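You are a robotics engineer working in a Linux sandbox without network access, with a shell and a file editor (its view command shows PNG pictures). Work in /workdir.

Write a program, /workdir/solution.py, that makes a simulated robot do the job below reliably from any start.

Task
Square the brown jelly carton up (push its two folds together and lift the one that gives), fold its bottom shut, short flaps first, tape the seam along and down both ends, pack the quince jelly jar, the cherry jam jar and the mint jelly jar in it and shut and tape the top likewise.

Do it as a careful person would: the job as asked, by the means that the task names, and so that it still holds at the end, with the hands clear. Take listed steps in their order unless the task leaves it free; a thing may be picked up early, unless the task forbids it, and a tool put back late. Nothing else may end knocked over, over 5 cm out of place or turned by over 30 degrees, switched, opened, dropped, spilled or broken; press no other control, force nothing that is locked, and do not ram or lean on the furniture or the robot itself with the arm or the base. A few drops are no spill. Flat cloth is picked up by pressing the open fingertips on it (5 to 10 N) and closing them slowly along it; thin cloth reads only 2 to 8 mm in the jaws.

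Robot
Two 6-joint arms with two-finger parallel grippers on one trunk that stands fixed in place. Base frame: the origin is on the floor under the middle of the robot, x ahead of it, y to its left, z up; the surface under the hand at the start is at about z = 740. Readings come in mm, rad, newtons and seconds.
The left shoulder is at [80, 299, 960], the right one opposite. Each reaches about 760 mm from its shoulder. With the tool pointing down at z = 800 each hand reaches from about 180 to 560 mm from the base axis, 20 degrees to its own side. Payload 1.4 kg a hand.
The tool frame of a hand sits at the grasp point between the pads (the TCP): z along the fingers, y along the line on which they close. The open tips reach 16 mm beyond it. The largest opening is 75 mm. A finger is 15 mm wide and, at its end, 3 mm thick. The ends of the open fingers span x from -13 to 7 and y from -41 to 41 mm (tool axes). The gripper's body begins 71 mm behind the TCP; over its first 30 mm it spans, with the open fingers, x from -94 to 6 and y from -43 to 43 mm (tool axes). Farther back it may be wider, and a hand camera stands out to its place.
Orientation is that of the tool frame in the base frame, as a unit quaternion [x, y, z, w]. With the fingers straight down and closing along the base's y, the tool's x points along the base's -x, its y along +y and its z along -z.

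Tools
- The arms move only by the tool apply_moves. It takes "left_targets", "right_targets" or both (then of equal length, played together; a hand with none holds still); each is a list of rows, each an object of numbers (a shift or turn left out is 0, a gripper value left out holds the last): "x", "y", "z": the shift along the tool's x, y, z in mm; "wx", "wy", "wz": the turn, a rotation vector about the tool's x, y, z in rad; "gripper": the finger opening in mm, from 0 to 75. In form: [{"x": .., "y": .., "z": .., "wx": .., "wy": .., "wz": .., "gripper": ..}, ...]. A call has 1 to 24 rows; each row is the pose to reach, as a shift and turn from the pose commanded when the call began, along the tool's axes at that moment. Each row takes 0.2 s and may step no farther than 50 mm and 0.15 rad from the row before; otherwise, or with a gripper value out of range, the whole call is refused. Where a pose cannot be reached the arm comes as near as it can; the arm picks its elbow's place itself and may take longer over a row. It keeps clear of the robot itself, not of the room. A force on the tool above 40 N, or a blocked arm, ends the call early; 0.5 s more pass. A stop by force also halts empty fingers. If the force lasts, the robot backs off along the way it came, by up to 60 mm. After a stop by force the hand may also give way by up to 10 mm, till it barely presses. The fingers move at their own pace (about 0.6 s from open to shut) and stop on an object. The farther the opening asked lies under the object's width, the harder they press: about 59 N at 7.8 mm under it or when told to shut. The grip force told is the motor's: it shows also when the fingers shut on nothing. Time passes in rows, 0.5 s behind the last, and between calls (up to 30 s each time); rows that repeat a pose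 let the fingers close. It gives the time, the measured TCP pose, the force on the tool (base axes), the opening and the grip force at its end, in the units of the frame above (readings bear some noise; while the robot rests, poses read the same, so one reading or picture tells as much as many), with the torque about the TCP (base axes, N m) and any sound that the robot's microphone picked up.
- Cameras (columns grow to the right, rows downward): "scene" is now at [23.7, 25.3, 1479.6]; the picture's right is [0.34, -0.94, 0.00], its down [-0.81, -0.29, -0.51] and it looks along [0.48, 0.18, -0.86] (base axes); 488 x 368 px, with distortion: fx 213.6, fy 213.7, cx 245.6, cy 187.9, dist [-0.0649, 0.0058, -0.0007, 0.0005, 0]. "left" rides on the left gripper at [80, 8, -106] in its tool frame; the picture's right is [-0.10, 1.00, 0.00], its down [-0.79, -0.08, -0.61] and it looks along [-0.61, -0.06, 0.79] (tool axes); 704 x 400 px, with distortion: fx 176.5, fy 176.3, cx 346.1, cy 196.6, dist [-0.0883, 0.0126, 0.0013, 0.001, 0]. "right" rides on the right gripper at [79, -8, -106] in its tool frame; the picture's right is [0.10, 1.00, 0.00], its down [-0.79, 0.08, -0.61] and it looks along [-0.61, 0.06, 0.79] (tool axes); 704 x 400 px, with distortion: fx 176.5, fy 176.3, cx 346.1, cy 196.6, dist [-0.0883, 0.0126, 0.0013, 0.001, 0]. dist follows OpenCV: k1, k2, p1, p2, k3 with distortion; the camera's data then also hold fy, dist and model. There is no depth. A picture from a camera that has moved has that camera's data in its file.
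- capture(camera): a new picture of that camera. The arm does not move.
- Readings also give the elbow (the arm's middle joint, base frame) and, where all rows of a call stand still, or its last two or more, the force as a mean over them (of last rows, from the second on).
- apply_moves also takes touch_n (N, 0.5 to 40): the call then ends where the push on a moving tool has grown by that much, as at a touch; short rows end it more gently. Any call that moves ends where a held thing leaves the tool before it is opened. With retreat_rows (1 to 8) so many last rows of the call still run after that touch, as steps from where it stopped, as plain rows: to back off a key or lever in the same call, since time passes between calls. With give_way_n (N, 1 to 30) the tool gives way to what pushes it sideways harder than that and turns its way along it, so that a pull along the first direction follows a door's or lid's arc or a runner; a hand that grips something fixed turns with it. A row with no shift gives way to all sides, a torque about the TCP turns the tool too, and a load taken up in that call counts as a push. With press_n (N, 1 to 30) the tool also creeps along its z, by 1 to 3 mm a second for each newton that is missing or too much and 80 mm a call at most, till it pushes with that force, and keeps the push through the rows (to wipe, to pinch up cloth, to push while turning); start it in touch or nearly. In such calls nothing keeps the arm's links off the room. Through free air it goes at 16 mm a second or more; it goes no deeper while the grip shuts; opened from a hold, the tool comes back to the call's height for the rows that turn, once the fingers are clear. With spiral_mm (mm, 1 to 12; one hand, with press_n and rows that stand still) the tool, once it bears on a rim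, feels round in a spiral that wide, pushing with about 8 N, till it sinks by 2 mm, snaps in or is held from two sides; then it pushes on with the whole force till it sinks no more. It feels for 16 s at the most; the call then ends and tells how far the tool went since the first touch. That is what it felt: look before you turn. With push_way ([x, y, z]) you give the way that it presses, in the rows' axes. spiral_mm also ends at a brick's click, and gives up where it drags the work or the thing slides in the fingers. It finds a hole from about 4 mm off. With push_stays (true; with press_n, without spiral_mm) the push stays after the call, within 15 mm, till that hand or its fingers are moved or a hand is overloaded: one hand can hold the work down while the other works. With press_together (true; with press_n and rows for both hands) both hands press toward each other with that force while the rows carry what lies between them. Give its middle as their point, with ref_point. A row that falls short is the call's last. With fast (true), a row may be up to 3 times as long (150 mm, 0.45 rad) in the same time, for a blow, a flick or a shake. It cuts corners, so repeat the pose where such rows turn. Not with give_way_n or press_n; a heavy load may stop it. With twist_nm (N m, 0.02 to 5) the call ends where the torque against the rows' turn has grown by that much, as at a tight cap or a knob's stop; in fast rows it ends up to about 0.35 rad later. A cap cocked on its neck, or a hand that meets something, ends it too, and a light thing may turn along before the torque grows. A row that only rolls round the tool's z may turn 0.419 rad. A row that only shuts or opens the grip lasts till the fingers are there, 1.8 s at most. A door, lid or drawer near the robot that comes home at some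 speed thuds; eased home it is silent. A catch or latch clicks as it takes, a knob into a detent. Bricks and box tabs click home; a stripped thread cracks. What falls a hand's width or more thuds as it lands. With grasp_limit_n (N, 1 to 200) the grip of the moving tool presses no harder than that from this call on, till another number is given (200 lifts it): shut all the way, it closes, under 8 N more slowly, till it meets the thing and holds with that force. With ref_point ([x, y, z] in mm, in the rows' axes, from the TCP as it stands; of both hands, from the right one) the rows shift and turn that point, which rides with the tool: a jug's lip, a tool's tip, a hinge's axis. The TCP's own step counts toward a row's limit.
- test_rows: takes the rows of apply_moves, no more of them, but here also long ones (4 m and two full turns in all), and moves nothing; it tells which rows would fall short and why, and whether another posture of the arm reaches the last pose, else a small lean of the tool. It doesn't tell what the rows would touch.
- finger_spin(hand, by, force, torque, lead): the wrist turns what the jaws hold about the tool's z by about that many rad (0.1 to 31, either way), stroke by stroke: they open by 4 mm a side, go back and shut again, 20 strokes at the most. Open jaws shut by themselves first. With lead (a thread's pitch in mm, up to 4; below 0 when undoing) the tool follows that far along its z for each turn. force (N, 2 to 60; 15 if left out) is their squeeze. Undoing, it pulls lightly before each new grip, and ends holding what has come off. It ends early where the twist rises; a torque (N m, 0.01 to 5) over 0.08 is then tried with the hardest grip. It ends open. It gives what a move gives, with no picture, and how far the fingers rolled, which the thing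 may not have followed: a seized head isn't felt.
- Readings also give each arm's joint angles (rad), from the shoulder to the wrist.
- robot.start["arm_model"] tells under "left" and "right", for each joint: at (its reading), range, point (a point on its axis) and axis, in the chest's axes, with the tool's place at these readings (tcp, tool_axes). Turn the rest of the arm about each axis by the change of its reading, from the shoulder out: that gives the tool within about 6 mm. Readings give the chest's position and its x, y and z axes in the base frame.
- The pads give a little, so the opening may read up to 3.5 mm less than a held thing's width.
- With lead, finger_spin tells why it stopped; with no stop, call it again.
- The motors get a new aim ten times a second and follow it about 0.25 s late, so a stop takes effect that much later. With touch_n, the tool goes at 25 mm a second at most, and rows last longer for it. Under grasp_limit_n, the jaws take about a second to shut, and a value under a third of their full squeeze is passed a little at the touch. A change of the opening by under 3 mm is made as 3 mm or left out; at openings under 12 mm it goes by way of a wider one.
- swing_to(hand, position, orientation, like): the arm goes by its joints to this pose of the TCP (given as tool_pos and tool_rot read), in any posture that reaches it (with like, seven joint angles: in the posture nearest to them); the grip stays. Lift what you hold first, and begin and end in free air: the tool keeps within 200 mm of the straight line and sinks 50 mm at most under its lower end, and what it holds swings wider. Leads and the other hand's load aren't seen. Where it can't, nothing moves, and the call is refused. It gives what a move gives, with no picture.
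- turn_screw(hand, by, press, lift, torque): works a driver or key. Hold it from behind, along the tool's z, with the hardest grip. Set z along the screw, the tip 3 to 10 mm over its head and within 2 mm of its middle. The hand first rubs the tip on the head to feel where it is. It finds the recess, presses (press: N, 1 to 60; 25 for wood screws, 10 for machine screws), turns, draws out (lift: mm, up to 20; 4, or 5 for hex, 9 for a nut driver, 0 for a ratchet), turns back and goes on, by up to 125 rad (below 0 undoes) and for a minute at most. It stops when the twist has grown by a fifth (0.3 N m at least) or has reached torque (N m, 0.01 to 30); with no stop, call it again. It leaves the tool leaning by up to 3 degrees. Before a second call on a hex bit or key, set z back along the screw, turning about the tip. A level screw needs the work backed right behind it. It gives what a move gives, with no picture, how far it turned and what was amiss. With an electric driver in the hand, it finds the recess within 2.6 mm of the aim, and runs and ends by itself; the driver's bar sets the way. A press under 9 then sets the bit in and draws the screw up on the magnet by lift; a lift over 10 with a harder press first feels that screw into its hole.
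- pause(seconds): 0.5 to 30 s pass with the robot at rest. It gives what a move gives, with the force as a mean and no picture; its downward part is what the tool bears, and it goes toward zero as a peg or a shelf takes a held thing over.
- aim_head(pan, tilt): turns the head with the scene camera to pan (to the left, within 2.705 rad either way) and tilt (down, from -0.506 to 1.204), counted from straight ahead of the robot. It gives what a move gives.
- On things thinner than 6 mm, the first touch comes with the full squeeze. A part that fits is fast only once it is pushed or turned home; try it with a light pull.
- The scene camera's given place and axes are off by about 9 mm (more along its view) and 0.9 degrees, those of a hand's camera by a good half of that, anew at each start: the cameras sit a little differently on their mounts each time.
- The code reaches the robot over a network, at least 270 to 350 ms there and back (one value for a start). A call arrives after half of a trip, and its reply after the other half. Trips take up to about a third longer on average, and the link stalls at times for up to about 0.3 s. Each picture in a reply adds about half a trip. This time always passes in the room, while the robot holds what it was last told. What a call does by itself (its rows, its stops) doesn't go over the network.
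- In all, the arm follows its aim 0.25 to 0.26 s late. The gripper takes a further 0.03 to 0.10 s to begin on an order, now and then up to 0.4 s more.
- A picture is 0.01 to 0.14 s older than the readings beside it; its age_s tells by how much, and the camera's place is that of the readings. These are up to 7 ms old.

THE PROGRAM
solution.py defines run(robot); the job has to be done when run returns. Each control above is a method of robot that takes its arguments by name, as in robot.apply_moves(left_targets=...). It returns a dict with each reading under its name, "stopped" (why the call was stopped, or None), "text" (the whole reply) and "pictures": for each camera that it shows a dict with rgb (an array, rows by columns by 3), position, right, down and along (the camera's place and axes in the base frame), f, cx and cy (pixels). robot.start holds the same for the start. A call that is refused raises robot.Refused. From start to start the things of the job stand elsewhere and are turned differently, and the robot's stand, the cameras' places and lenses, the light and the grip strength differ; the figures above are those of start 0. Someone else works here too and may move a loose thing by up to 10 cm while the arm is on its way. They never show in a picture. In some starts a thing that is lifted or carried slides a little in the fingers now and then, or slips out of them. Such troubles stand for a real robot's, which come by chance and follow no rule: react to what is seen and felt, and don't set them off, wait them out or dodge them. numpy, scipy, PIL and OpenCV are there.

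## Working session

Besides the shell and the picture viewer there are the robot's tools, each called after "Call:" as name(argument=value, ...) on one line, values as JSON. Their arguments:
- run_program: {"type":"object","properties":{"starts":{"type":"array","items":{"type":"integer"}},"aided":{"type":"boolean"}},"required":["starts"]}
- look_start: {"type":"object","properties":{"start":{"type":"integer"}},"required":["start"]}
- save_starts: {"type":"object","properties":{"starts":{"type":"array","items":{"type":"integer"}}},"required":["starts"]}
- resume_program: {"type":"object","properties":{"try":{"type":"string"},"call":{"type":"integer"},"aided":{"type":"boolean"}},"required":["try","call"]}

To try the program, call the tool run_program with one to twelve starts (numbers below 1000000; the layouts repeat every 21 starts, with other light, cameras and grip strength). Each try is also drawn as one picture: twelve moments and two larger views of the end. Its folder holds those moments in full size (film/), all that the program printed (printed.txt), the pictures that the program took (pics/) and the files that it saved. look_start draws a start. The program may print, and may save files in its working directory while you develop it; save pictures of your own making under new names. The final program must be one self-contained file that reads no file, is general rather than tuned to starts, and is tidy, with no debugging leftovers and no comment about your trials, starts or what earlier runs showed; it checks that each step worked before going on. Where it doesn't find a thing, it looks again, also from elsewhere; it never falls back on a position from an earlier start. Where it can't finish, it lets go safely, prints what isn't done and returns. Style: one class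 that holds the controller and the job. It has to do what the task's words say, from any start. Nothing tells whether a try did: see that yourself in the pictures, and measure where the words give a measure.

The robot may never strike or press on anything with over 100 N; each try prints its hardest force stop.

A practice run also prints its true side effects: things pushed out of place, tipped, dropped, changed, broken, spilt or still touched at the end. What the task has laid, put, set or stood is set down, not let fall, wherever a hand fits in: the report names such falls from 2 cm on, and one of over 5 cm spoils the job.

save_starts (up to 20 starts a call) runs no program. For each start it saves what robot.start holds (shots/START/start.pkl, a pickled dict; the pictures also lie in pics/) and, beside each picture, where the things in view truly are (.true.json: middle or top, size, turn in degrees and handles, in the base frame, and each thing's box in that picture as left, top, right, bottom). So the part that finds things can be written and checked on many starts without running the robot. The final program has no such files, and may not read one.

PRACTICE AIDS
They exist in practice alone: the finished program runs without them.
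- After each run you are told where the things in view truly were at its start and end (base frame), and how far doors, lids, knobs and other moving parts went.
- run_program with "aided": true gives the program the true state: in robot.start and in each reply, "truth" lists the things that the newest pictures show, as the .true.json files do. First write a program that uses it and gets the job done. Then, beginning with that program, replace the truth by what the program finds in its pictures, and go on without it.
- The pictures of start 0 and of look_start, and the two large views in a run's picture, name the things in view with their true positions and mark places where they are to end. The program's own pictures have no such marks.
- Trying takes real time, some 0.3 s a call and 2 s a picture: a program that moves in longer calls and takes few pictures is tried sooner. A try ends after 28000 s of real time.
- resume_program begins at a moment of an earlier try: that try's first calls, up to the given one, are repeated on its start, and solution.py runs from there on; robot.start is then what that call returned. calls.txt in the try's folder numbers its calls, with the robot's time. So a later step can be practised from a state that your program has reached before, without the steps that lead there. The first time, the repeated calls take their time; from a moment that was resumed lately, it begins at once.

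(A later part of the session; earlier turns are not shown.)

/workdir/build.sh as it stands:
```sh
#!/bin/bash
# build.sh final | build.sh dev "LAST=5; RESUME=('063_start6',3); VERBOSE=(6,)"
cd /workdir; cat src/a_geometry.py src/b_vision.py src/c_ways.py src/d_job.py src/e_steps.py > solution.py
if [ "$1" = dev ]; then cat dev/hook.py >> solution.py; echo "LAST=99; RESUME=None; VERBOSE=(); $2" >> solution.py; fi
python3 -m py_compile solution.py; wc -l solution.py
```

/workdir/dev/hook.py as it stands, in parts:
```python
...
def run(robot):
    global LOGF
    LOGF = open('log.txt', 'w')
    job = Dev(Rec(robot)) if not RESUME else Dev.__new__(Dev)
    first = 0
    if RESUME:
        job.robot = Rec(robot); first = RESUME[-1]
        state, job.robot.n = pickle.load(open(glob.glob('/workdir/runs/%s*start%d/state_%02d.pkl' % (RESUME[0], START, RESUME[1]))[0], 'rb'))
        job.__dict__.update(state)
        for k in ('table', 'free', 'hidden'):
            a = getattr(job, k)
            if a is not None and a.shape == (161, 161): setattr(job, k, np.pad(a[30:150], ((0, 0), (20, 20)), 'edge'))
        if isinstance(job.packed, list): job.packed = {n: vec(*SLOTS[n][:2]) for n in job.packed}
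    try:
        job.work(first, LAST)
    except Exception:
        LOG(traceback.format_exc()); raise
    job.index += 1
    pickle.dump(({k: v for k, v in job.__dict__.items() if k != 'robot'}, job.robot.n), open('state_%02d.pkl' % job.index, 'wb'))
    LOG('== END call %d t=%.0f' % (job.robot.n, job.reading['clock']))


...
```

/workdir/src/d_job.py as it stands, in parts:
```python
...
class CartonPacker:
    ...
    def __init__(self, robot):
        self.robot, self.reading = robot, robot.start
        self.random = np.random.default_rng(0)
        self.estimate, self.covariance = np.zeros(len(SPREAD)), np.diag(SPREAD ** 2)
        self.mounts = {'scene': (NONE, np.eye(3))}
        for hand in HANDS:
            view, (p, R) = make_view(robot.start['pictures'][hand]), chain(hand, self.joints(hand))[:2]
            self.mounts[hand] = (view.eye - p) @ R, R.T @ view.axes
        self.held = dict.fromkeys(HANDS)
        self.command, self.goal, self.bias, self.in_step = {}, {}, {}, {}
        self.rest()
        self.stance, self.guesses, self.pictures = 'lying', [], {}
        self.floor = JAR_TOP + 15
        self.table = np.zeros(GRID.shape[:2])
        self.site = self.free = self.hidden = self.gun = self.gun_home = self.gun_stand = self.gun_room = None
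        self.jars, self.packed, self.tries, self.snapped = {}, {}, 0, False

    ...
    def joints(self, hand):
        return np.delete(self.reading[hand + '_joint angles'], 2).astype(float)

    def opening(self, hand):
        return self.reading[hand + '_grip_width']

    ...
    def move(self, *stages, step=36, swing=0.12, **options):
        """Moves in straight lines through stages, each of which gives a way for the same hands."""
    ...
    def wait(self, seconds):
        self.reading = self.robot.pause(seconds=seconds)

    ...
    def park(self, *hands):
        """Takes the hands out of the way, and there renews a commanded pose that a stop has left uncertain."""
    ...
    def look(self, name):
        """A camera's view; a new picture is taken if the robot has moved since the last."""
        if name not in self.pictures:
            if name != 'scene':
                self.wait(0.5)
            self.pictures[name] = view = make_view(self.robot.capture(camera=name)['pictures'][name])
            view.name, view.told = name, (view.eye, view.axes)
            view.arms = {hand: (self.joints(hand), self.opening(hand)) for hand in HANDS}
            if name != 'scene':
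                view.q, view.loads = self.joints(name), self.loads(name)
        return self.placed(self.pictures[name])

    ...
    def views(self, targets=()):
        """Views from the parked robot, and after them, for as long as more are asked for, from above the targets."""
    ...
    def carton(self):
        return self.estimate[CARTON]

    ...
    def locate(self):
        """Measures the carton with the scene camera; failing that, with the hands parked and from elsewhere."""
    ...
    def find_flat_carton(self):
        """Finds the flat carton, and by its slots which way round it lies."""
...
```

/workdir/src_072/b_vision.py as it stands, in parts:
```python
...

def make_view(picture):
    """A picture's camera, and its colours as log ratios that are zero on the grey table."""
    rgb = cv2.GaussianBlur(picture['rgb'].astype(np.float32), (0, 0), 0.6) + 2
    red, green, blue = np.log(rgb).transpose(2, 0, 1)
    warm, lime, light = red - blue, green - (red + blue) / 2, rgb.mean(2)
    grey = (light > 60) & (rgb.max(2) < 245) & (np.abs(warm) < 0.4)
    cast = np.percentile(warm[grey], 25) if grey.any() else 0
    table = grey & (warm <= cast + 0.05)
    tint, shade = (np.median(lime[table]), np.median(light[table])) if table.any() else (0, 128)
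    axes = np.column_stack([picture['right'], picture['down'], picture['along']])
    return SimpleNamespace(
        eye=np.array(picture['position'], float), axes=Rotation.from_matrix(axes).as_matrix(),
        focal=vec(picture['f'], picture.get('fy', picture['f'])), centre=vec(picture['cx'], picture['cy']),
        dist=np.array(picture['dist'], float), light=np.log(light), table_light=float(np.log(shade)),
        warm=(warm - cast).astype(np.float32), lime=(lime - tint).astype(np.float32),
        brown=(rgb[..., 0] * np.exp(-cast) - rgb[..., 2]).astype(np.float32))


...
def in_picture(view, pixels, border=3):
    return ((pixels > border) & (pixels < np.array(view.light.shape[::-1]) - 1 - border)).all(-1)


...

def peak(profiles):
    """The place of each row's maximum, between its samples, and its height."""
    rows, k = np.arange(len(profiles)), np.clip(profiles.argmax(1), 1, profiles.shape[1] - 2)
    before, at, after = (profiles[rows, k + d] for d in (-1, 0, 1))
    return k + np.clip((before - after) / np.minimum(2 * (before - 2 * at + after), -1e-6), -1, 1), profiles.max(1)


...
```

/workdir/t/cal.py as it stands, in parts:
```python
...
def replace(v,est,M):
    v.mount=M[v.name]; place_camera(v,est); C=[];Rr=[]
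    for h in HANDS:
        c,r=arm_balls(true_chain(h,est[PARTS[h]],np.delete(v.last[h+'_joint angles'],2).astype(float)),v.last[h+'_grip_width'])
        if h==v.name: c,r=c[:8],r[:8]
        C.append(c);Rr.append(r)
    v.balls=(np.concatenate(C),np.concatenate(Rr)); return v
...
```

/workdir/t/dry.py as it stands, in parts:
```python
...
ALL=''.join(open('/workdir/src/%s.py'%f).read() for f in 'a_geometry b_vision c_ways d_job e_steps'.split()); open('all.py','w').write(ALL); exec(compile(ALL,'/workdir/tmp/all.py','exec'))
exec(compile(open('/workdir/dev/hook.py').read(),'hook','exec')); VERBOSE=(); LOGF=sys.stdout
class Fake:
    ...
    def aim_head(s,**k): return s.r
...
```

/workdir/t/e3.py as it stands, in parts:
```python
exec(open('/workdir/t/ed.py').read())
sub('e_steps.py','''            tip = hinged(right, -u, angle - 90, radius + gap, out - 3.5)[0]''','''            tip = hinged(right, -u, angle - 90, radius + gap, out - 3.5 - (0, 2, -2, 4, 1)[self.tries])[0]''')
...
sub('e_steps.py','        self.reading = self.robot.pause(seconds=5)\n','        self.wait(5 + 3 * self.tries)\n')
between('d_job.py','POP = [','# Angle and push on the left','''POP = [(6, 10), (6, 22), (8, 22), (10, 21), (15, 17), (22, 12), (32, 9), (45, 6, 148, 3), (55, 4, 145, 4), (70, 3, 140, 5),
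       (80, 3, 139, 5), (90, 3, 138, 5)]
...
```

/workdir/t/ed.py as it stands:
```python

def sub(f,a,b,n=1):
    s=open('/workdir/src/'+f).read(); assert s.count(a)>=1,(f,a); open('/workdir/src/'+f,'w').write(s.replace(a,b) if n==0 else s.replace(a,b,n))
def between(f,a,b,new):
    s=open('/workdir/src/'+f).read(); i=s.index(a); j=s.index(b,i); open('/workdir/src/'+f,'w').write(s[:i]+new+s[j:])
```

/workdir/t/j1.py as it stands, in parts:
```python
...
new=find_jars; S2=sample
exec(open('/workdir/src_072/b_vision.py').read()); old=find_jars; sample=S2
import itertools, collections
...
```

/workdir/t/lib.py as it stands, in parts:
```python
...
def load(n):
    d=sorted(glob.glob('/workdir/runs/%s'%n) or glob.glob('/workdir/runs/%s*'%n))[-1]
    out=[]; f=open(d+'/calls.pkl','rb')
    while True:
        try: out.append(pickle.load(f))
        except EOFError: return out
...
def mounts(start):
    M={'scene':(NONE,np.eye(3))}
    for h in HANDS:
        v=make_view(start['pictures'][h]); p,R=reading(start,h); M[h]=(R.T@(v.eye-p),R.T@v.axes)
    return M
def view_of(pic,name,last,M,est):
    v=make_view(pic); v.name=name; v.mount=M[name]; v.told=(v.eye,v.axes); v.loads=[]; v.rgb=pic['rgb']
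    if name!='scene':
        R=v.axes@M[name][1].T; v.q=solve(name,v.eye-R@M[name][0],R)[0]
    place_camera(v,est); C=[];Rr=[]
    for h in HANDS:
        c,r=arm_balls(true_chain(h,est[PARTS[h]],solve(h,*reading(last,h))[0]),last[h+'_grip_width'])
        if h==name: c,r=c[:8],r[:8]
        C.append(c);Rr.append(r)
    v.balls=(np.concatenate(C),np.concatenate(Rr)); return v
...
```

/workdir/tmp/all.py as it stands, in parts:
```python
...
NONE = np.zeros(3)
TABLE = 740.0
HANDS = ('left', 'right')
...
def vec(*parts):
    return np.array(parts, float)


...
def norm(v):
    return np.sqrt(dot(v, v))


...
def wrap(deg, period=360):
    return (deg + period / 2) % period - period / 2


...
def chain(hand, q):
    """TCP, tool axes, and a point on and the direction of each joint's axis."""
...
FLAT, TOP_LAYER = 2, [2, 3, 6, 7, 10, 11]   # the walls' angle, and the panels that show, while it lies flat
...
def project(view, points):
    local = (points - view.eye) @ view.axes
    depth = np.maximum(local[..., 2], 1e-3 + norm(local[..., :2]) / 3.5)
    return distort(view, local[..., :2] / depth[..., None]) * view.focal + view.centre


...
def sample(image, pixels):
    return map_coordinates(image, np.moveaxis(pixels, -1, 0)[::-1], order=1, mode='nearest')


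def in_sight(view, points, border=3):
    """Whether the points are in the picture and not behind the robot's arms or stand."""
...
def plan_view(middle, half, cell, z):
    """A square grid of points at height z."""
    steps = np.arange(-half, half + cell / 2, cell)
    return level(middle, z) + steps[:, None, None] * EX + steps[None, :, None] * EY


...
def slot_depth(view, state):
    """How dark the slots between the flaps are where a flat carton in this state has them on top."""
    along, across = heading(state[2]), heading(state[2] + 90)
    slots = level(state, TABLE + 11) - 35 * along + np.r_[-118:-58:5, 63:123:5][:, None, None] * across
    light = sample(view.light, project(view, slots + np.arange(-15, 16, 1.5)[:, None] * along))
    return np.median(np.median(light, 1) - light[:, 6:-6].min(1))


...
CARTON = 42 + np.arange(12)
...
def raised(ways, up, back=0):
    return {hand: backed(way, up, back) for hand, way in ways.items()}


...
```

```bash
cd /workdir && cat > t/c1.py <<'E'
exec(open('/workdir/t/lib.py').read())
import os
rows=[]
ks=sorted(int(k) for k in os.listdir('shots'))
def stats(S,cam,M):
    v=view_of(S['pictures'][cam],cam,S,M,np.zeros(54))
    g=plan_view(vec(450,0),400,10,TABLE)[18:62]
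    ok=in_sight(v,g); px=project(v,g)[ok]
    rgb=cv2.GaussianBlur(v.rgb.astype(np.float32),(0,0),.6)+2
    c=np.stack([sample(rgb[...,k],px) for k in range(3)],-1); L=np.log(c); warm=L[:,0]-L[:,2]; lime=L[:,1]-(L[:,0]+L[:,2])/2
    w=np.percentile(warm,25); t=warm<w+.08
    est=np.log(rgb[100,100,0]/rgb[100,100,2])-v.warm[100,100]
    return w,np.median(lime[t]),np.median(c[t].mean(1)),est,np.percentile(warm,92)-w
for k in ks+['073_start45']:
    S=pickle.load(open('shots/%d/start.pkl'%k,'rb')) if k!='073_start45' else load(k)[0][2]; M=mounts(S)
    r=[stats(S,c,M) for c in ('scene','left','right')]; rows.append(r)
    if max(abs(x[0]-x[3]) for x in r)>.07 or max(abs(x[0]) for x in r)>.33: print(k,' | '.join('%.2f %.2f %3.0f est %.2f br %.2f'%x for x in r))
rows=np.array(rows); np.set_printoptions(precision=2)
for c in range(3): print(np.percentile(rows[:,c],[0,5,50,95,100],axis=0).T)
E
python3 t/c1.py
```

```text
11 0.12 0.01 160 est 0.12 br 0.54 | 0.05 0.01 172 est 0.13 br 0.54 | 0.01 0.02 158 est 0.01 br 0.54
557 0.12 0.00 148 est 0.13 br 0.55 | 0.07 0.00 179 est 0.15 br 0.54 | 0.02 0.01 172 est 0.03 br 0.54
073_start45 0.48 -0.09 168 est 0.06 br 0.57 | -0.02 -0.01 150 est -0.02 br 0.54 | -0.05 -0.01 158 est -0.05 br 0.54
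[[ -0.12  -0.08   0.06   0.16   0.48]
 [ -0.09  -0.02   0.     0.02   0.03]
 [120.59 130.48 155.53 174.3  183.42]
 [ -0.1   -0.07   0.07   0.17   0.21]
 [  0.51   0.53   0.55   0.6    0.63]]
[[ -0.14  -0.08   0.06   0.15   0.16]
 [ -0.03  -0.02   0.     0.03   0.04]
 [110.43 127.16 153.99 179.02 202.96]
 [ -0.14  -0.07   0.07   0.14   0.16]
 [  0.51   0.53   0.55   0.59   0.63]]
[[ -0.15  -0.08   0.05   0.14   0.23]
 [ -0.02  -0.01   0.01   0.03   0.03]
 [ 94.27 120.9  144.61 171.26 180.6 ]
 [ -0.15  -0.08   0.05   0.16   0.23]
 [  0.52   0.53   0.55   0.58   0.6 ]]
```

```bash
cd /workdir && cat > t/s1.py <<'E'
exec(open('/workdir/t/lib.py').read())
for run in sys.argv[1:]:
    D=load(run)
    for n,(name,kw,r) in enumerate(D):
        if r.get('stopped') and 'left the tool' in r['stopped']:
            h='left' if '(left' in r['stopped'] else 'right'
            print('=====',run,n,r['stopped'][:60])
            for m in range(n-2,min(n+5,len(D))):
                nm,k,q=D[m]
                if nm=='capture': continue
                J=[(t['name'][:4],np.array(t['centre']).astype(int).tolist(),t.get('tilt')) for t in q.get('truth',[]) if ('jar' in t['name'] or 'gun' in t['name']) and norm(np.array(t['centre'][:2])-r[h+'_tool_pos'][:2])<170]
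                print(m,nm,len(k.get(h+'_targets',[])),'t %.1f'%q['clock'],np.round(q[h+'_tool_pos']),'w',q[h+'_grip_width'],'F',q[h+'_finger_force'],J,[l for l in q['text'].split('\n') if 'heard' in l])
E
python3 t/s1.py 073_start39 073_start41 073_start29 073_start54; grep -l "left the tool" runs/0[5-7]*/log.txt runs/0[3-7]*/printed.txt 2>/dev/null
```

```text
===== 073_start39 118 stopped in row 5 (left hand): the held thing left the tool; 
116 apply_moves 2 t 210.5 [238.  -2. 789.] w 53.4 F 31.5 [('quin', [248, 8, 776], 0)] []
117 apply_moves 3 t 211.8 [240.  -3. 820.] w 53.4 F 31.7 [] []
118 apply_moves 14 t 214.8 [345. 146. 828.] w 0.0 F 0.2 [('quin', [347, 114, 767], 90)] []
119 apply_moves 1 t 215.8 [346. 146. 828.] w 0.0 F 38.2 [('quin', [347, 114, 767], 90)] []
120 apply_moves 9 t 218.4 [ 292.  436. 1002.] w 0.0 F 38.8 [('quin', [347, 114, 767], 90)] []
121 swing_to 0 t 219.4 [ 294.  438. 1004.] w 0.0 F 38.4 [('quin', [347, 114, 767], 90)] []
122 apply_moves 0 t 220.4 [ 294.  438. 1005.] w 0.0 F 38.8 [('quin', [347, 114, 767], 90)] []
===== 073_start41 103 stopped in row 4 (left hand): the held thing left the tool; 
101 apply_moves 2 t 176.2 [412. 247. 786.] w 53.0 F 34.8 [('quin', [413, 246, 776], 0)] []
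102 apply_moves 3 t 177.7 [410. 246. 816.] w 53.0 F 34.1 [('quin', [412, 246, 806], 1)] []
103 apply_moves 7 t 179.8 [402. 402. 824.] w 19.0 F 0.0 [('quin', [413, 364, 767], 90)] []
104 apply_moves 1 t 180.8 [402. 401. 827.] w 0.0 F 0.1 [('quin', [413, 364, 767], 90)] []
105 apply_moves 0 t 181.8 [402. 401. 827.] w 0.0 F 0.1 [('quin', [413, 364, 767], 90)] []
106 swing_to 0 t 182.8 [402. 401. 827.] w 0.0 F 0.1 [('quin', [413, 364, 767], 90)] []
107 apply_moves 4 t 184.4 [413. 246. 826.] w 0.0 F 0.0 [('quin', [413, 364, 767], 90)] []
===== 073_start29 76 stopped in row 5 (left hand): the held thing left the tool; 
74 apply_moves 2 t 142.9 [500. 199. 787.] w 53.2 F 32.9 [] []
75 apply_moves 3 t 144.4 [500. 201. 817.] w 53.2 F 32.6 [] []
76 apply_moves 9 t 146.8 [468. 370. 827.] w 17.5 F 0.0 [('quin', [490, 292, 776], 0)] []
77 apply_moves 1 t 147.9 [469. 372. 829.] w 0.0 F 19.1 [('quin', [490, 292, 776], 0)] []
78 swing_to 0 t 148.9 [469. 372. 830.] w 0.0 F 19.0 [('quin', [490, 292, 776], 0)] []
79 apply_moves 5 t 150.8 [504. 201. 833.] w 0.0 F 19.4 [('quin', [490, 292, 776], 0)] []
80 apply_moves 2 t 152.1 [505. 201. 814.] w 0.0 F 19.5 [('quin', [490, 292, 776], 0)] []
===== 073_start29 363 stopped in row 3 (left hand): the held thing left the tool; 
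361 apply_moves 5 t 750.0 [375. 501. 813.] w 75.0 F 0.0 [('quin', [377, 496, 776], 0)] []
362 apply_moves 2 t 752.1 [374. 501. 811.] w 49.8 F 33.3 [('quin', [377, 496, 776], 0)] []
363 apply_moves 3 t 753.8 [373. 504. 848.] w 33.2 F 0.0 [('quin', [376, 497, 776], 0)] []
364 apply_moves 1 t 754.9 [372. 504. 850.] w 4.0 F 0.1 [('quin', [376, 497, 776], 0)] []
365 apply_moves 0 t 756.0 [371. 506. 850.] w 0.0 F 32.5 [('quin', [376, 497, 776], 0)] []
366 swing_to 0 t 757.0 [372. 506. 850.] w 0.0 F 33.1 [('quin', [376, 497, 776], 0)] []
367 apply_moves 1 t 758.1 [373. 504. 851.] w 0.0 F 32.5 [('quin', [376, 497, 776], 0)] []
===== 073_start29 460 stopped in row 5 (right hand): the held thing left the tool;
458 apply_moves 2 t 903.3 [ 369. -266.  806.] w 49.5 F 32.6 [('cher', [303, -28, 783], 0), ('mint', [371, -267, 776], 0)] []
459 apply_moves 3 t 904.8 [ 368. -266.  839.] w 49.5 F 33.0 [('cher', [303, -28, 783], 0), ('mint', [371, -267, 808], 0)] []
460 apply_moves 11 t 907.0 [ 381. -167.  971.] w 14.0 F 0.0 [('cher', [303, -28, 783], 0), ('mint', [393, -216, 776], 0)] []
461 apply_moves 1 t 908.1 [ 382. -166.  973.] w 0.0 F 0.1 [('cher', [303, -28, 783], 0), ('mint', [393, -216, 776], 0)] []
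462 apply_moves 0 t 909.2 [ 382. -167.  973.] w 0.0 F 0.0 [('cher', [303, -28, 783], 0), ('mint', [393, -216, 776], 0)] []
463 swing_to 0 t 910.2 [ 382. -167.  973.] w 0.0 F 0.1 [('cher', [303, -28, 783], 0), ('mint', [393, -216, 776], 0)] []
464 apply_moves 4 t 912.0 [ 370. -267.  849.] w 0.0 F 0.1 [('cher', [303, -28, 783], 0), ('mint', [393, -216, 776], 0)] []
===== 073_start54 108 stopped in row 5 (left hand): the held thing left the tool; 
106 apply_moves 2 t 193.8 [548. 256. 788.] w 53.2 F 30.9 [('cher', [544, 261, 776], 0)] []
107 apply_moves 3 t 195.2 [548. 258. 819.] w 53.2 F 31.2 [('cher', [545, 262, 806], 0)] []
108 apply_moves 11 t 198.2 [499. 403. 828.] w 0.0 F 20.1 [('cher', [524, 329, 776], 0)] []
109 apply_moves 1 t 199.2 [499. 404. 828.] w 0.0 F 20.0 [('cher', [524, 329, 776], 0)] []
110 apply_moves 7 t 201.5 [290. 439. 999.] w 0.0 F 19.8 [('cher', [524, 329, 776], 0)] []
111 swing_to 0 t 202.5 [290. 440. 999.] w 0.0 F 19.9 [('cher', [524, 329, 776], 0)] []
112 apply_moves 0 t 203.6 [289. 439. 999.] w 0.0 F 19.7 [('cher', [524, 329, 776], 0)] []
runs/055_start6/log.txt
runs/059_start6/log.txt
runs/065_start1/log.txt
runs/068_start5/log.txt
runs/072_start30/log.txt
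runs/073_start29/log.txt
runs/073_start39/log.txt
runs/073_start41/log.txt
runs/073_start54/log.txt
```

```bash
cd /workdir && python3 t/s1.py 055_start6 059_start6 065_start1 068_start5 072_start30 2>&1 | grep -v swing_to | cut -c1-170; ls runs/073_start39/pics | sed -n '60,100p' | grep png | tr '\n' ' '
```

```text
===== 055_start6 19 stopped in row 2 (right hand): the held thing left the tool;
17 apply_moves 3 t 451.6 [ 270. -607.  810.] w 74.9 F 0.1 [('mint', [273, -598, 776], 0)] []
18 apply_moves 2 t 454.1 [ 270. -605.  809.] w 49.7 F 29.9 [('mint', [273, -599, 776], 1)] []
19 apply_moves 2 t 456.2 [ 271. -604.  883.] w 10.1 F 0.1 [('mint', [270, -597, 776], 0)] []
20 apply_moves 4 t 457.8 [ 276. -613. 1013.] w 0.0 F 29.8 [('mint', [270, -597, 776], 0)] []
21 apply_moves 16 t 461.9 [ 337.  -14. 1017.] w 0.0 F 29.0 [('mint', [270, -597, 776], 0)] []
22 apply_moves 5 t 463.8 [307. -15. 911.] w 0.0 F 29.0 [('mint', [270, -597, 776], 0)] []
23 apply_moves 1 t 464.8 [306. -17. 906.] w 0.0 F 28.3 [('mint', [270, -597, 776], 0)] []
===== 059_start6 52 stopped in row 23 (right hand): the held thing left the tool
50 apply_moves 3 t 642.5 [ 405. -501.  804.] w 21.7 F 49.6 [] []
51 apply_moves 2 t 643.8 [ 405. -499.  876.] w 21.7 F 50.5 [] []
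52 apply_moves 23 t 649.7 [ 579. -228. 1090.] w 0.0 F 38.2 [('blue', [470, -229, 767], 176)] ['heard: thud']
53 apply_moves 6 t 651.7 [ 621.  -88. 1048.] w 0.0 F 38.7 [('blue', [470, -229, 767], 176)] []
54 apply_moves 5 t 653.5 [ 638.  -46. 1029.] w 0.0 F 38.2 [('blue', [470, -229, 767], 176)] []
55 apply_moves 4 t 655.2 [ 624.  -46. 1016.] w 0.0 F 38.2 [('blue', [470, -229, 767], 176)] []
56 apply_moves 3 t 656.6 [ 610.  -43. 1009.] w 0.0 F 39.5 [('blue', [470, -229, 767], 176)] []
===== 065_start1 263 stopped in row 7 (right hand): the held thing left the tool;
261 apply_moves 0 t 489.5 [433. -90. 895.] w 24.8 F 8.0 [] []
262 apply_moves 6 t 491.6 [430.  20. 869.] w 29.1 F 41.1 [] []
263 apply_moves 9 t 494.1 [ 432. -134.  893.] w 23.6 F 0.1 [] []
264 apply_moves 1 t 495.2 [ 431. -134.  893.] w 23.6 F 0.1 [] []
265 apply_moves 0 t 497.3 [ 431. -134.  893.] w 23.6 F 0.1 [] []
267 apply_moves 9 t 501.2 [ 283. -426. 1001.] w 23.6 F 0.0 [] []
===== 068_start5 379 stopped in row 3 (left hand): the held thing left the tool; 
377 apply_moves 5 t 800.8 [244. 544. 812.] w 74.7 F 0.1 [('cher', [249, 540, 776], 0)] []
378 apply_moves 2 t 802.9 [243. 544. 811.] w 49.8 F 31.8 [('cher', [249, 540, 776], 0)] []
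379 apply_moves 3 t 805.3 [243. 542. 846.] w 19.9 F 0.0 [('cher', [249, 540, 776], 0)] []
380 apply_moves 1 t 806.4 [241. 541. 848.] w 0.0 F 0.0 [('cher', [249, 540, 776], 0)] []
381 apply_moves 1 t 807.5 [244. 543. 850.] w 0.0 F 0.1 [('cher', [249, 540, 776], 0)] []
382 apply_moves 2 t 808.7 [245. 545. 832.] w 0.0 F 0.1 [('cher', [249, 540, 776], 0)] []
383 apply_moves 3 t 810.2 [245. 546. 829.] w 0.0 F 0.2 [('cher', [249, 540, 776], 0)] []
===== 072_start30 493 stopped in row 4 (right hand): the held thing left the tool;
491 apply_moves 5 t 979.2 [ 429. -749.  769.] w 60.3 F 0.0 [('blue', [472, -712, 769], 0)] []
492 apply_moves 2 t 980.9 [ 429. -749.  770.] w 21.9 F 53.9 [('blue', [473, -714, 769], 0)] []
493 apply_moves 4 t 983.2 [ 442. -757.  831.] w 0.0 F 41.9 [('blue', [474, -718, 769], 0)] []
494 apply_moves 1 t 984.3 [ 439. -753.  822.] w 0.0 F 41.6 [('blue', [474, -718, 769], 0)] []
495 apply_moves 0 t 986.5 [ 439. -753.  821.] w 0.0 F 41.7 [('blue', [474, -718, 769], 0)] []
496 apply_moves 0 t 990.0 [ 439. -753.  822.] w 0.0 F 41.6 [('blue', [474, -718, 769], 0)] []
136_left.png 150_scene.png 152_left.png 154_right.png 157_left.png 158_scene.png 162_left.png 163_scene.png 166_left.png 168_scene.png 171_left.png 172_scene.png 175_scene.png 177_left.png 180_left.png 181_scene.png 184_scene.png 186_left.png 189_left.png 190_scene.png 193_scene.png 
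```

```bash
cd /workdir && cp -r src src_073 && cat > tmp/e.py <<'E'
exec(open('/workdir/t/ed.py').read())
sub('b_vision.py','def make_view(picture):','def make_view(picture, usual_cast=0):')
sub('b_vision.py','''(np.abs(warm) < 0.4)
    cast = np.percentile(warm[grey], 25) if grey.any() else 0''','''(np.abs(warm - usual_cast) < 0.3)
    cast = np.percentile(warm[grey], 25) if grey.any() else usual_cast''')
sub('b_vision.py',"table_light=float(np.log(shade)),","table_light=float(np.log(shade)), cast=cast,")
sub('b_vision.py','''def peak(profiles):''','''def colour_cast(view):
    """A camera's cast, from a view that shows much of the table."""
    pixels = project(view, plan_view(vec(450, 0), 400, 10, TABLE)[18:62])
    lit = in_picture(view, pixels) & (sample(view.light, pixels) > np.log(60))
    return view.cast + np.percentile(sample(view.warm, pixels[lit]), 25)


def peak(profiles):''')
sub('d_job.py','''        self.mounts = {'scene': (NONE, np.eye(3))}
        for hand in HANDS:
            view, (p, R) = make_view(robot.start['pictures'][hand]), chain(hand, self.joints(hand))[:2]
            self.mounts[hand] = (view.eye - p) @ R, R.T @ view.axes
''','''        views = {name: make_view(picture) for name, picture in robot.start['pictures'].items()}
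        self.casts = {name: colour_cast(view) for name, view in views.items()}
        self.mounts = {'scene': (NONE, np.eye(3))}
        for hand in HANDS:
            p, R = chain(hand, self.joints(hand))[:2]
            self.mounts[hand] = (views[hand].eye - p) @ R, R.T @ views[hand].axes
''')
sub('d_job.py',"make_view(self.robot.capture(camera=name)['pictures'][name])","make_view(self.robot.capture(camera=name)['pictures'][name], self.casts[name])")
s=open('/workdir/t/lib.py').read()
s=s.replace("    M={'scene':(NONE,np.eye(3))}\n","    M={'scene':(NONE,np.eye(3)),'cast':{n:colour_cast(make_view(p)) for n,p in start['pictures'].items()}}\n").replace("v=make_view(pic); v.name=name","v=make_view(pic,M['cast'][name]); v.name=name")
open('/workdir/t/lib.py','w').write(s)
s=open('/workdir/dev/hook.py').read()
s=s.replace("        job.__dict__.update(state)\n","        job.casts = dict.fromkeys(('scene', *HANDS), 0.05); job.__dict__.update(state)\n")
open('/workdir/dev/hook.py','w').write(s)
E
python3 tmp/e.py; python3 t/c1.py | head -4; cat t/j1.py; cut -c1-200 runs/073_start28/log.txt | head -70
```

```text
11 0.12 0.01 160 est 0.12 br 0.54 | 0.05 0.01 172 est 0.13 br 0.54 | 0.01 0.02 158 est 0.01 br 0.54
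557 0.12 0.00 148 est 0.13 br 0.55 | 0.07 0.00 179 est 0.15 br 0.54 | 0.02 0.01 172 est 0.03 br 0.54
073_start45 0.48 -0.09 168 est 0.50 br 0.57 | -0.02 -0.01 150 est -0.02 br 0.54 | -0.05 -0.01 158 est -0.05 br 0.54
[[ -0.12  -0.08   0.06   0.16   0.48]
exec(open('/workdir/t/lib.py').read())
new=find_jars; S2=sample
exec(open('/workdir/src_072/b_vision.py').read()); old=find_jars; sample=S2
import itertools, collections
C=collections.Counter()
def views():
    yield from start_views()
    for s in (22,24,25,26,30,33,34,37):
        yield from itertools.islice(run_views('072_start%d'%s),0,None,4)
for run,v,T in views():
    J=[np.array(t['centre'])+36*UP for t in T if 'jar' in t['name'] and not t.get('tilt') and t['centre'][2]<778]
    allj=[np.array(t['centre'])+36*UP for t in T if 'jar' in t['name']]
    for nm,f in (('old',old),('new',new)):
        F=[j for j in f(v,vec(480,0),700) if j.slant<2.3 and 200<j.at[0]<950 and abs(j.at[1])<650]
        cam='scene' if v.name=='scene' else 'hand'
        for j in J:
            if in_sight(v,j,12) and slant(v,j)<1.8:
                ok=any(norm(f.at-j)<60 for f in F); C[nm,cam,'hit' if ok else 'miss']+=1
                if not ok and nm=='new' and cam=='scene': C['missed',run,tuple(j[:2]//20*20)]+=1
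        for f_ in F:
            if not any(norm(f_.at-j)<90 for j in allj): C[nm,cam,'false']+=1
for k in sorted(C,key=str): print(k,C[k])
== 0 find the carton call 0 t=0 cpu=1
  #6 measure scene 0.50 lying [517.  -38.8 -57.6   2. ] | 
  #8 measure left 0.67 lying [451.1 -68.1 -61.    2. ] | 
  #8 measure scene 0.60 lying [515.9 -38.  121.3   2. ] | 
== 1 calibrate call 8 t=10 cpu=2
  #36 measure scene 0.90 lying [513.5 -37.1 121.3   2. ] | 
== 2 find the jars and the tape gun call 61 t=116 cpu=7
  #70 jars quin[497.  298.9] cher[669.8 242. ] mint[ 381.5 -262.1] | quin[488 300 776] cher[666 246 776] mint[ 383 -269  776] blue[ 539 -406  769]y10
  #71 gun [ 535. -399.  769.] 10 1 | blue[ 539 -406  769]y10
  site [0. 0. 0.]
== 3 find a place for the tape gun call 71 t=126 cpu=8
== 4 make room call 71 t=126 cpu=9
  #71 measure scene 0.95 lying [508.7 -37.7 120.9   2. ] | true [477.7 -59.6 779.9] 161.9 open 90 tilt 39 
  #74 pick right [ 382.4 -267.4  785. ] z [0.0, 0.0, -1.0] | quin[488 300 776] cher[666 246 776] mint[ 383 -269  776] blue[ 539 -406  769]y10
    width 53.3
  #80 release right [ 240. -540.  785.] width 53.3
  #88 pick left [498.8 300.8 785. ] z [0.0, 0.0, -1.0] | quin[488 300 776] cher[666 246 776] mint[ 244 -544  776] blue[ 539 -406  769]y10
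    width 53.3
  #94 release left [340. 540. 785.] width 52.9
  #107 measure scene 0.89 lying [425.8 -23.5 119.6   2. ] | true [423.4 -25.9 748. ] 120.7 open 2 tilt 1 
  #107 jars quin[338.1 536.5] cher[670.2 242.1] mint[ 237.6 -529.4] | quin[328 539 776] cher[666 246 776] mint[ 244 -544  776] blue[ 539 -406  769]y10
  #117 measure scene 0.96 lying [421.4 -21.5 179.5   2. ] | true [335.8 -27.  806.3] 194.9 open 90 tilt 25 
  #120 measure scene 0.79 lying [421.  -24.  179.6   2. ] | true [419.1 -25.4 747.3] 180.4 open 2 tilt 1 
  #127 measure scene 0.88 lying [430.1 -15.5 243.7   2. ] | true [427.9 -20.2 746.8] 244.8 open 2 tilt 1 
  #137 measure scene 0.88 lying [440.6 -12.2 273.9   2. ] | true [438.5 -17.  737.4] 275.4 open 2 tilt 5 
  #147 measure scene 0.85 lying [434.1 -17.  271.2   2. ] | true [431.8 -21.8 737.4] 272.8 open 2 tilt 6 
== 5 lay the tape gun ready call 147 t=277 cpu=17
  #151 pick right [ 486.8 -424.6  764. ] z [0.63, 0.11, -0.77] | quin[328 539 776] cher[666 246 776] mint[ 244 -544  776] blue[ 539 -406  769]y10
    width 21.8
  #157 release right [ 590.2 -412.1  764. ] width 21.8
  #163 gun [ 597. -351.  769.] 58 1 | blue[ 603 -357  769]y59
== 6 calibrate there call 163 t=303 cpu=19
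  #189 measure scene 0.86 lying [432.4 -20.3 271.3   2. ] | true [431.8 -21.8 737.4] 272.8 open 2 tilt 6 
== 7 square the carton up call 215 t=407 cpu=24
  #216 jars quin[337.1 535.5] cher[666.1 239.8] mint[ 239.6 -540.8] | quin[328 539 776] cher[666 246 776] mint[ 244 -544  776] blue[ 603 -357  769]y59
  #216 gun [ 599. -356.  769.] 59 1 | blue[ 603 -357  769]y59
    #217 l [427. 184. 798.] lag [ 0.  1. -0.] true [432.5 -22.  747.3] 272.4 open 2 tilt 1 
    #218 r [ 439. -243.  798.] lag [ 0. -2. -0.] true [432.5 -22.  747.3] 272.4 open 2 tilt 1 
  fit 0.89 [432.2 -21.4 271.6   2. ]
    #220 l [427. 184. 753.] lag [ 1.  3. -0.] r [ 439. -243.  753.] lag [ 0. -3.  2.] true [432.5 -22.  747.3] 272.4 open 2 tilt 1 
    #221 l [427. 184. 753.] lag [1. 3. 0.] r [ 439. -243.  761.] lag [-4.  0. -4.] true [432.5 -22.  747.3] 272.4 open 2 tilt 1 
    #222 l [427. 184. 753.] lag [1. 3. 0.] r [ 438. -235.  760.] lag [-2. -1. -3.] true [432.5 -22.  747.3] 272.4 open 2 tilt 1 
    #223 l [427. 184. 753.] lag [1. 3. 0.] r [ 438. -228.  761.] lag [-1. -1. -3.] true [432.5 -22.  747.3] 272.4 open 2 tilt 1 
    #224 l [427. 184. 753.] lag [1. 3. 0.] r [ 438. -222.  762.] lag [-2. -1. -3.] true [432.5 -22.  747.3] 272.4 open 2 tilt 1 
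    #225 l [427. 184. 753.] lag [1. 3. 0.] r [ 438. -219.  762.] lag [-2. -1. -4.] true [432.5 -22.  747.3] 272.4 open 2 tilt 1 
    #226 l [427. 184. 753.] lag [1. 3. 0.] r [ 438. -216.  763.] lag [-2. -2. -4.] true [432.5 -21.9 747.3] 272.4 open 2 tilt 1 
    #227 l [427. 184. 753.] lag [1. 3. 0.] r [ 438. -213.  763.] lag [-3. -3. -3.] true [432.5 -20.9 747.3] 272.4 open 2 tilt 1 
    #228 l [427. 184. 753.] lag [1. 3. 0.] r [ 438. -210.  763.] lag [-2. -4. -2.] true [432.5 -19.  747.3] 272.4 open 2 tilt 1 
    #229 l [427. 184. 753.] lag [1. 3. 0.] r [ 438. -207.  762.] lag [-1. -4. -2.] true [432.5 -16.8 747.3] 272.5 open 2 tilt 1 
    #230 l [427. 184. 753.] lag [1. 3. 0.] r [ 437. -204.  762.] lag [-2. -4. -1.] true [432.5 -13.1 747.3] 272.5 open 2 tilt 1 
    #231 l [427. 184. 753.] lag [1. 3. 0.] r [ 437. -201.  761.] lag [-0. -4.  0.] true [432.5 -11.1 747.3] 272.4 open 2 tilt 1 
    #232 l [427. 184. 753.] lag [1. 3. 0.] r [ 437. -198.  760.] lag [-1. -1.  1.] true [432.6 -10.  747.3] 272.4 open 2 tilt 1 
    #233 l [427. 184. 753.] lag [1. 3. 0.] r [ 437. -195.  759.] lag [-1. -2.  2.] true [432.6 -10.  747.3] 272.4 open 2 tilt 1 
    #234 l [427. 184. 753.] lag [ 1.  3. -0.] r [ 437. -192.  758.] lag [-1. -1.  3.] true [432.5  -9.9 747.3] 272.5 open 2 tilt 1 
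    #235 l [427. 184. 753.] lag [ 1.  3. -0.] r [ 437. -189.  757.] lag [ 1. -1.  5.] true [432.5  -9.8 747.3] 272.5 open 2 tilt 1 
    #236 l [427. 188. 753.] lag [-1. -9. -0.] r [ 437. -191.  756.] lag [-2. 15. 11.] true [432.1 -14.4 747.3] 272.7 open 2 tilt 1 
    #238 l [427. 188. 753.] lag [ -4. -11.  -1.] r [433. -45. 892.] lag [-6.  9.  4.] true [425.2 -66.2 747.3] 275.8 open 2 tilt 1 
  fit 0.53 [422.4  -2.7 274.   82.8]
    #240 l [427. 188. 753.] lag [-4. -5. -0.] r [ 438. -214.  782.] lag [-1.  2.  1.] true [425.2 -66.2 747.3] 275.8 open 2 tilt 1 
TROUBLE #240 the carton stays flat ['square_up:1524', 'pop_open:1997', 'pop_open:1504']
    #241 l [427. 188. 753.] lag [-2. -0. -0.] r [ 438. -214.  782.] lag [-0.  2.  2.] true [425.2 -66.2 747.3] 275.8 open 2 tilt 1 
    #242 l [426. 226. 865.] lag [-1.  0. -4.] true [425.2 -66.2 747.3] 275.8 open 2 tilt 1 
    #243 r [ 439. -252.  894.] lag [-3.  2. -1.] true [425.2 -66.2 747.3] 275.8 open 2 tilt 1 
    #244 l [ 280.  430. 1000.] lag [ 3. -1. -2.] true [425.2 -66.2 747.3] 275.8 open 2 tilt 1 
    #245 r [ 280. -430. 1000.] lag [ 7.  1. -2.] true [425.3 -66.3 737.3] 275.7 open 2 tilt 6 
  #246 measure scene 0.88 lying [424.6 -65.2 274.9   2. ] | true [425.3 -66.3 737.3] 275.7 open 2 tilt 6 
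    #247 l [414.  69. 815.] lag [-2. -2.  4.] true [425.2 -66.2 747.3] 275.8 open 2 tilt 1 
    #248 r [ 429. -200.  815.] lag [-0.  1.  6.] true [425.2 -66.2 747.3] 275.8 open 2 tilt 1 
    #250 l [414.  69. 777.] lag [ 1. -4.  5.] r [ 429. -200.  777.] lag [1. 1. 5.] true [425.2 -66.2 747.3] 275.8 open 2 tilt 1 
    #251 l [414.  69. 765.] lag [ 0. -4.  6.] r [ 429. -200.  765.] lag [2. 1. 5.] true [425.2 -66.1 747.2] 275.8 open 2 tilt 0 
```

```bash
cd /workdir && cat > t/o1.py <<'E'
import sys,types
exec(open('/workdir/t/lib.py').read())
sys.modules['waymod']=types.ModuleType('waymod'); sys.modules['waymod'].Way=Way
for d in sorted(glob.glob('runs/07[23]_start*')):
    run=d.split('/')[1]; D=load(run); M=mounts(D[0][2]); out=[]
    for k in (3,7):
        try: st,n=pickle.load(open(d+'/state_%02d.pkl'%k,'rb'))
        except Exception as e: continue
        m=max(i for i in range(n+2) if D[i][0]=='capture' and D[i][1]['camera']=='scene')
        last=[D[i][2] for i in range(m) if 'left_tool_pos' in D[i][2]][-1]
        v=view_of(D[m][2]['pictures']['scene'],'scene',last,M,st['estimate']); c=st['estimate'][CARTON]
        out.append('%.2f %.2f yaw %4.0f'%(slot_depth(v,c),slot_depth(v,c+180*(np.arange(12)==2)),wrap(c[2])))
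    print(run,out)
E
python3 t/o1.py
```

```text
072_start22 ['0.32 0.00 yaw  -89', '0.24 0.01 yaw  -89']
072_start24 ['0.68 0.01 yaw  -83']
072_start25 ['0.43 0.00 yaw -124', '0.34 0.01 yaw  -88']
072_start26 ['0.62 0.01 yaw -111', '0.45 0.01 yaw  -88']
072_start30 ['0.69 0.01 yaw -127', '0.39 0.01 yaw  -88']
072_start33 ['0.46 0.00 yaw  163', '0.34 0.00 yaw  -89']
072_start34 ['0.38 0.00 yaw -125', '0.38 0.00 yaw  -87']
072_start37 ['0.48 0.01 yaw  179', '0.46 0.00 yaw  -90']
073_start21 ['0.31 0.01 yaw    8', '0.36 0.01 yaw  -92']
073_start27 ['0.42 0.01 yaw -104', '0.32 0.01 yaw  -89']
073_start28 ['0.01 0.51 yaw  121', '0.00 0.33 yaw  -89']
073_start29 ['0.49 0.01 yaw -111', '0.63 0.01 yaw  -87']
073_start35 ['0.52 0.00 yaw -179', '0.30 0.00 yaw  -89']
073_start36 ['0.17 0.00 yaw  -96', '0.20 0.00 yaw  -88']
073_start38 ['0.29 0.01 yaw  -94', '0.37 0.01 yaw  -94']Traceback (most recent call last):
  File "/workdir/t/o1.py", line 9, in <module>
    m=max(i for i in range(n+2) if D[i][0]=='capture' and D[i][1]['camera']=='scene')
  File "/workdir/t/o1.py", line 9, in <genexpr>
    m=max(i for i in range(n+2) if D[i][0]=='capture' and D[i][1]['camera']=='scene')
                                   ~^^^
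IndexError: list index out of range
```

```bash
cd /workdir && cat > tmp/e.py <<'E'
exec(open('/workdir/t/ed.py').read())
between('d_job.py','    def find_flat_carton(self):','            views = [self.look(\'scene\')]','''    def find_flat_carton(self):
        self.park()
        self.reading, self.pictures = self.robot.aim_head(pan=0, tilt=1.0), {}
        self.estimate[CARTON] = np.r_[450, 0, -90, FLAT, np.zeros(8)]
        self.locate()

    def orient(self):
        """Tells by its slots which way round the flat carton lies."""
        self.locate()
        view, turned = self.look('scene'), self.carton + 180 * (np.arange(12) == 2)
        if slot_depth(view, turned) > slot_depth(view, self.carton):
            self.estimate[CARTON] = turned
            self.locate()

    def calibrate(self):
        """Finds the errors of arms and cameras from many views of the flat carton."""
        for hand in HANDS:
            self.orient()
''')
E
python3 tmp/e.py; cat > t/l1.py <<'E'
exec(open('/workdir/t/lib.py').read())
for k in map(int,sys.argv[1:]):
    T={}
    for cam in ('scene','left','right'):
        for t in json.load(open('/workdir/shots/%d/pics/000_%s.true.json'%(k,cam)))['things']: T[t['name']]=t
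    print(k,k%21,' '.join('%s%s y%s'%(n[:6],np.array(t.get('centre',t.get('top'))).astype(int),t.get('yaw')) for n,t in T.items() if 'flap' not in n and 'wall' not in n))
E
python3 t/l1.py 2 506 527 548 10 514 535 556 11 515 536 557; python3 - <<'E'
import cv2,numpy as np
ims=[cv2.resize(cv2.imread('/workdir/shots/%d/pics/000_scene.png'%k),None,fx=1.3,fy=1.3,interpolation=cv2.INTER_CUBIC) for k in (506,514,515)]
cv2.imwrite('/workdir/tmp/m.png',np.hstack(ims))
E
```

```text
2 2 quince[328 112 776] y173.0 brown [431 179 818] y-62.0 cherry[430 440 776] y23.0 mint j[641 -50 776] y-101.0
506 2 quince[328 112 776] y173.0 brown [431 179 818] y-62.0 cherry[430 440 776] y23.0 mint j[641 -50 776] y-101.0
527 2 quince[328 112 776] y173.0 brown [431 179 818] y-62.0 cherry[430 440 776] y23.0 mint j[641 -50 776] y-101.0
548 2 quince[328 112 776] y173.0 brown [431 179 818] y-62.0 cherry[430 440 776] y23.0 mint j[641 -50 776] y-101.0
10 10 quince[367  50 776] y95.0 brown [463 188 818] y-62.0 cherry[517 378 776] y-54.0 mint j[451 -70 776] y66.0
514 10 quince[367  50 776] y95.0 brown [463 188 818] y-62.0 cherry[517 378 776] y-54.0 mint j[451 -70 776] y66.0
535 10 quince[367  50 776] y95.0 brown [463 188 818] y-62.0 cherry[517 378 776] y-54.0 mint j[451 -70 776] y66.0
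556 10 quince[367  50 776] y95.0 brown [463 188 818] y-62.0 cherry[517 378 776] y-54.0 mint j[451 -70 776] y66.0
11 11 quince[514  -2 776] y-115.0 brown [ 548 -180  818] y-152.0 cherry[689 -18 776] y92.0 mint j[401 -95 776] y-78.0 blue t[ 306 -527  769] y-35.0
515 11 quince[514  -2 776] y-115.0 brown [ 548 -180  818] y-152.0 cherry[689 -18 776] y92.0 mint j[401 -95 776] y-78.0 blue t[ 306 -527  769] y-35.0
536 11 quince[514  -2 776] y-115.0 brown [ 548 -180  818] y-152.0 cherry[689 -18 776] y92.0 mint j[401 -95 776] y-78.0 blue t[ 306 -527  769] y-35.0
557 11 quince[514  -2 776] y-115.0 brown [ 548 -180  818] y-152.0 cherry[689 -18 776] y92.0 mint j[401 -95 776] y-78.0 blue t[ 306 -527  769] y-35.0
```

View /workdir/tmp/m.png

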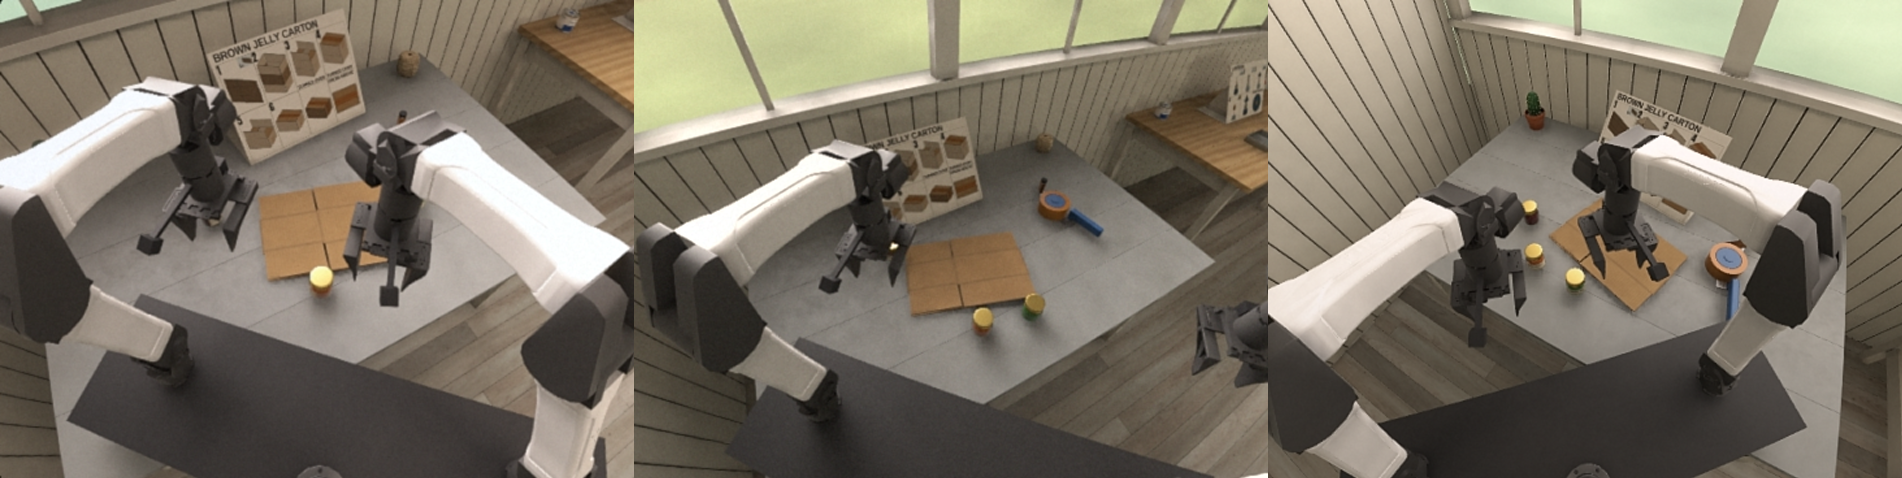

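```bash
cd /workdir && cat > tmp/e.py <<'E'
exec(open('/workdir/t/ed.py').read())
sub('d_job.py','''        for hand in HANDS:
            if self.opening(hand) < 10:
                self.held[hand] = None
        self.move(raised(self.goal, 0))
''','''        self.wait(1)
        for hand in HANDS:
            if self.opening(hand) < 10:
                self.held[hand] = None
        self.move(raised(self.goal, 0))
''')
E
python3 tmp/e.py; ./build.sh dev "LAST=9; TRIES=3"
```

```text
2087 solution.py
```

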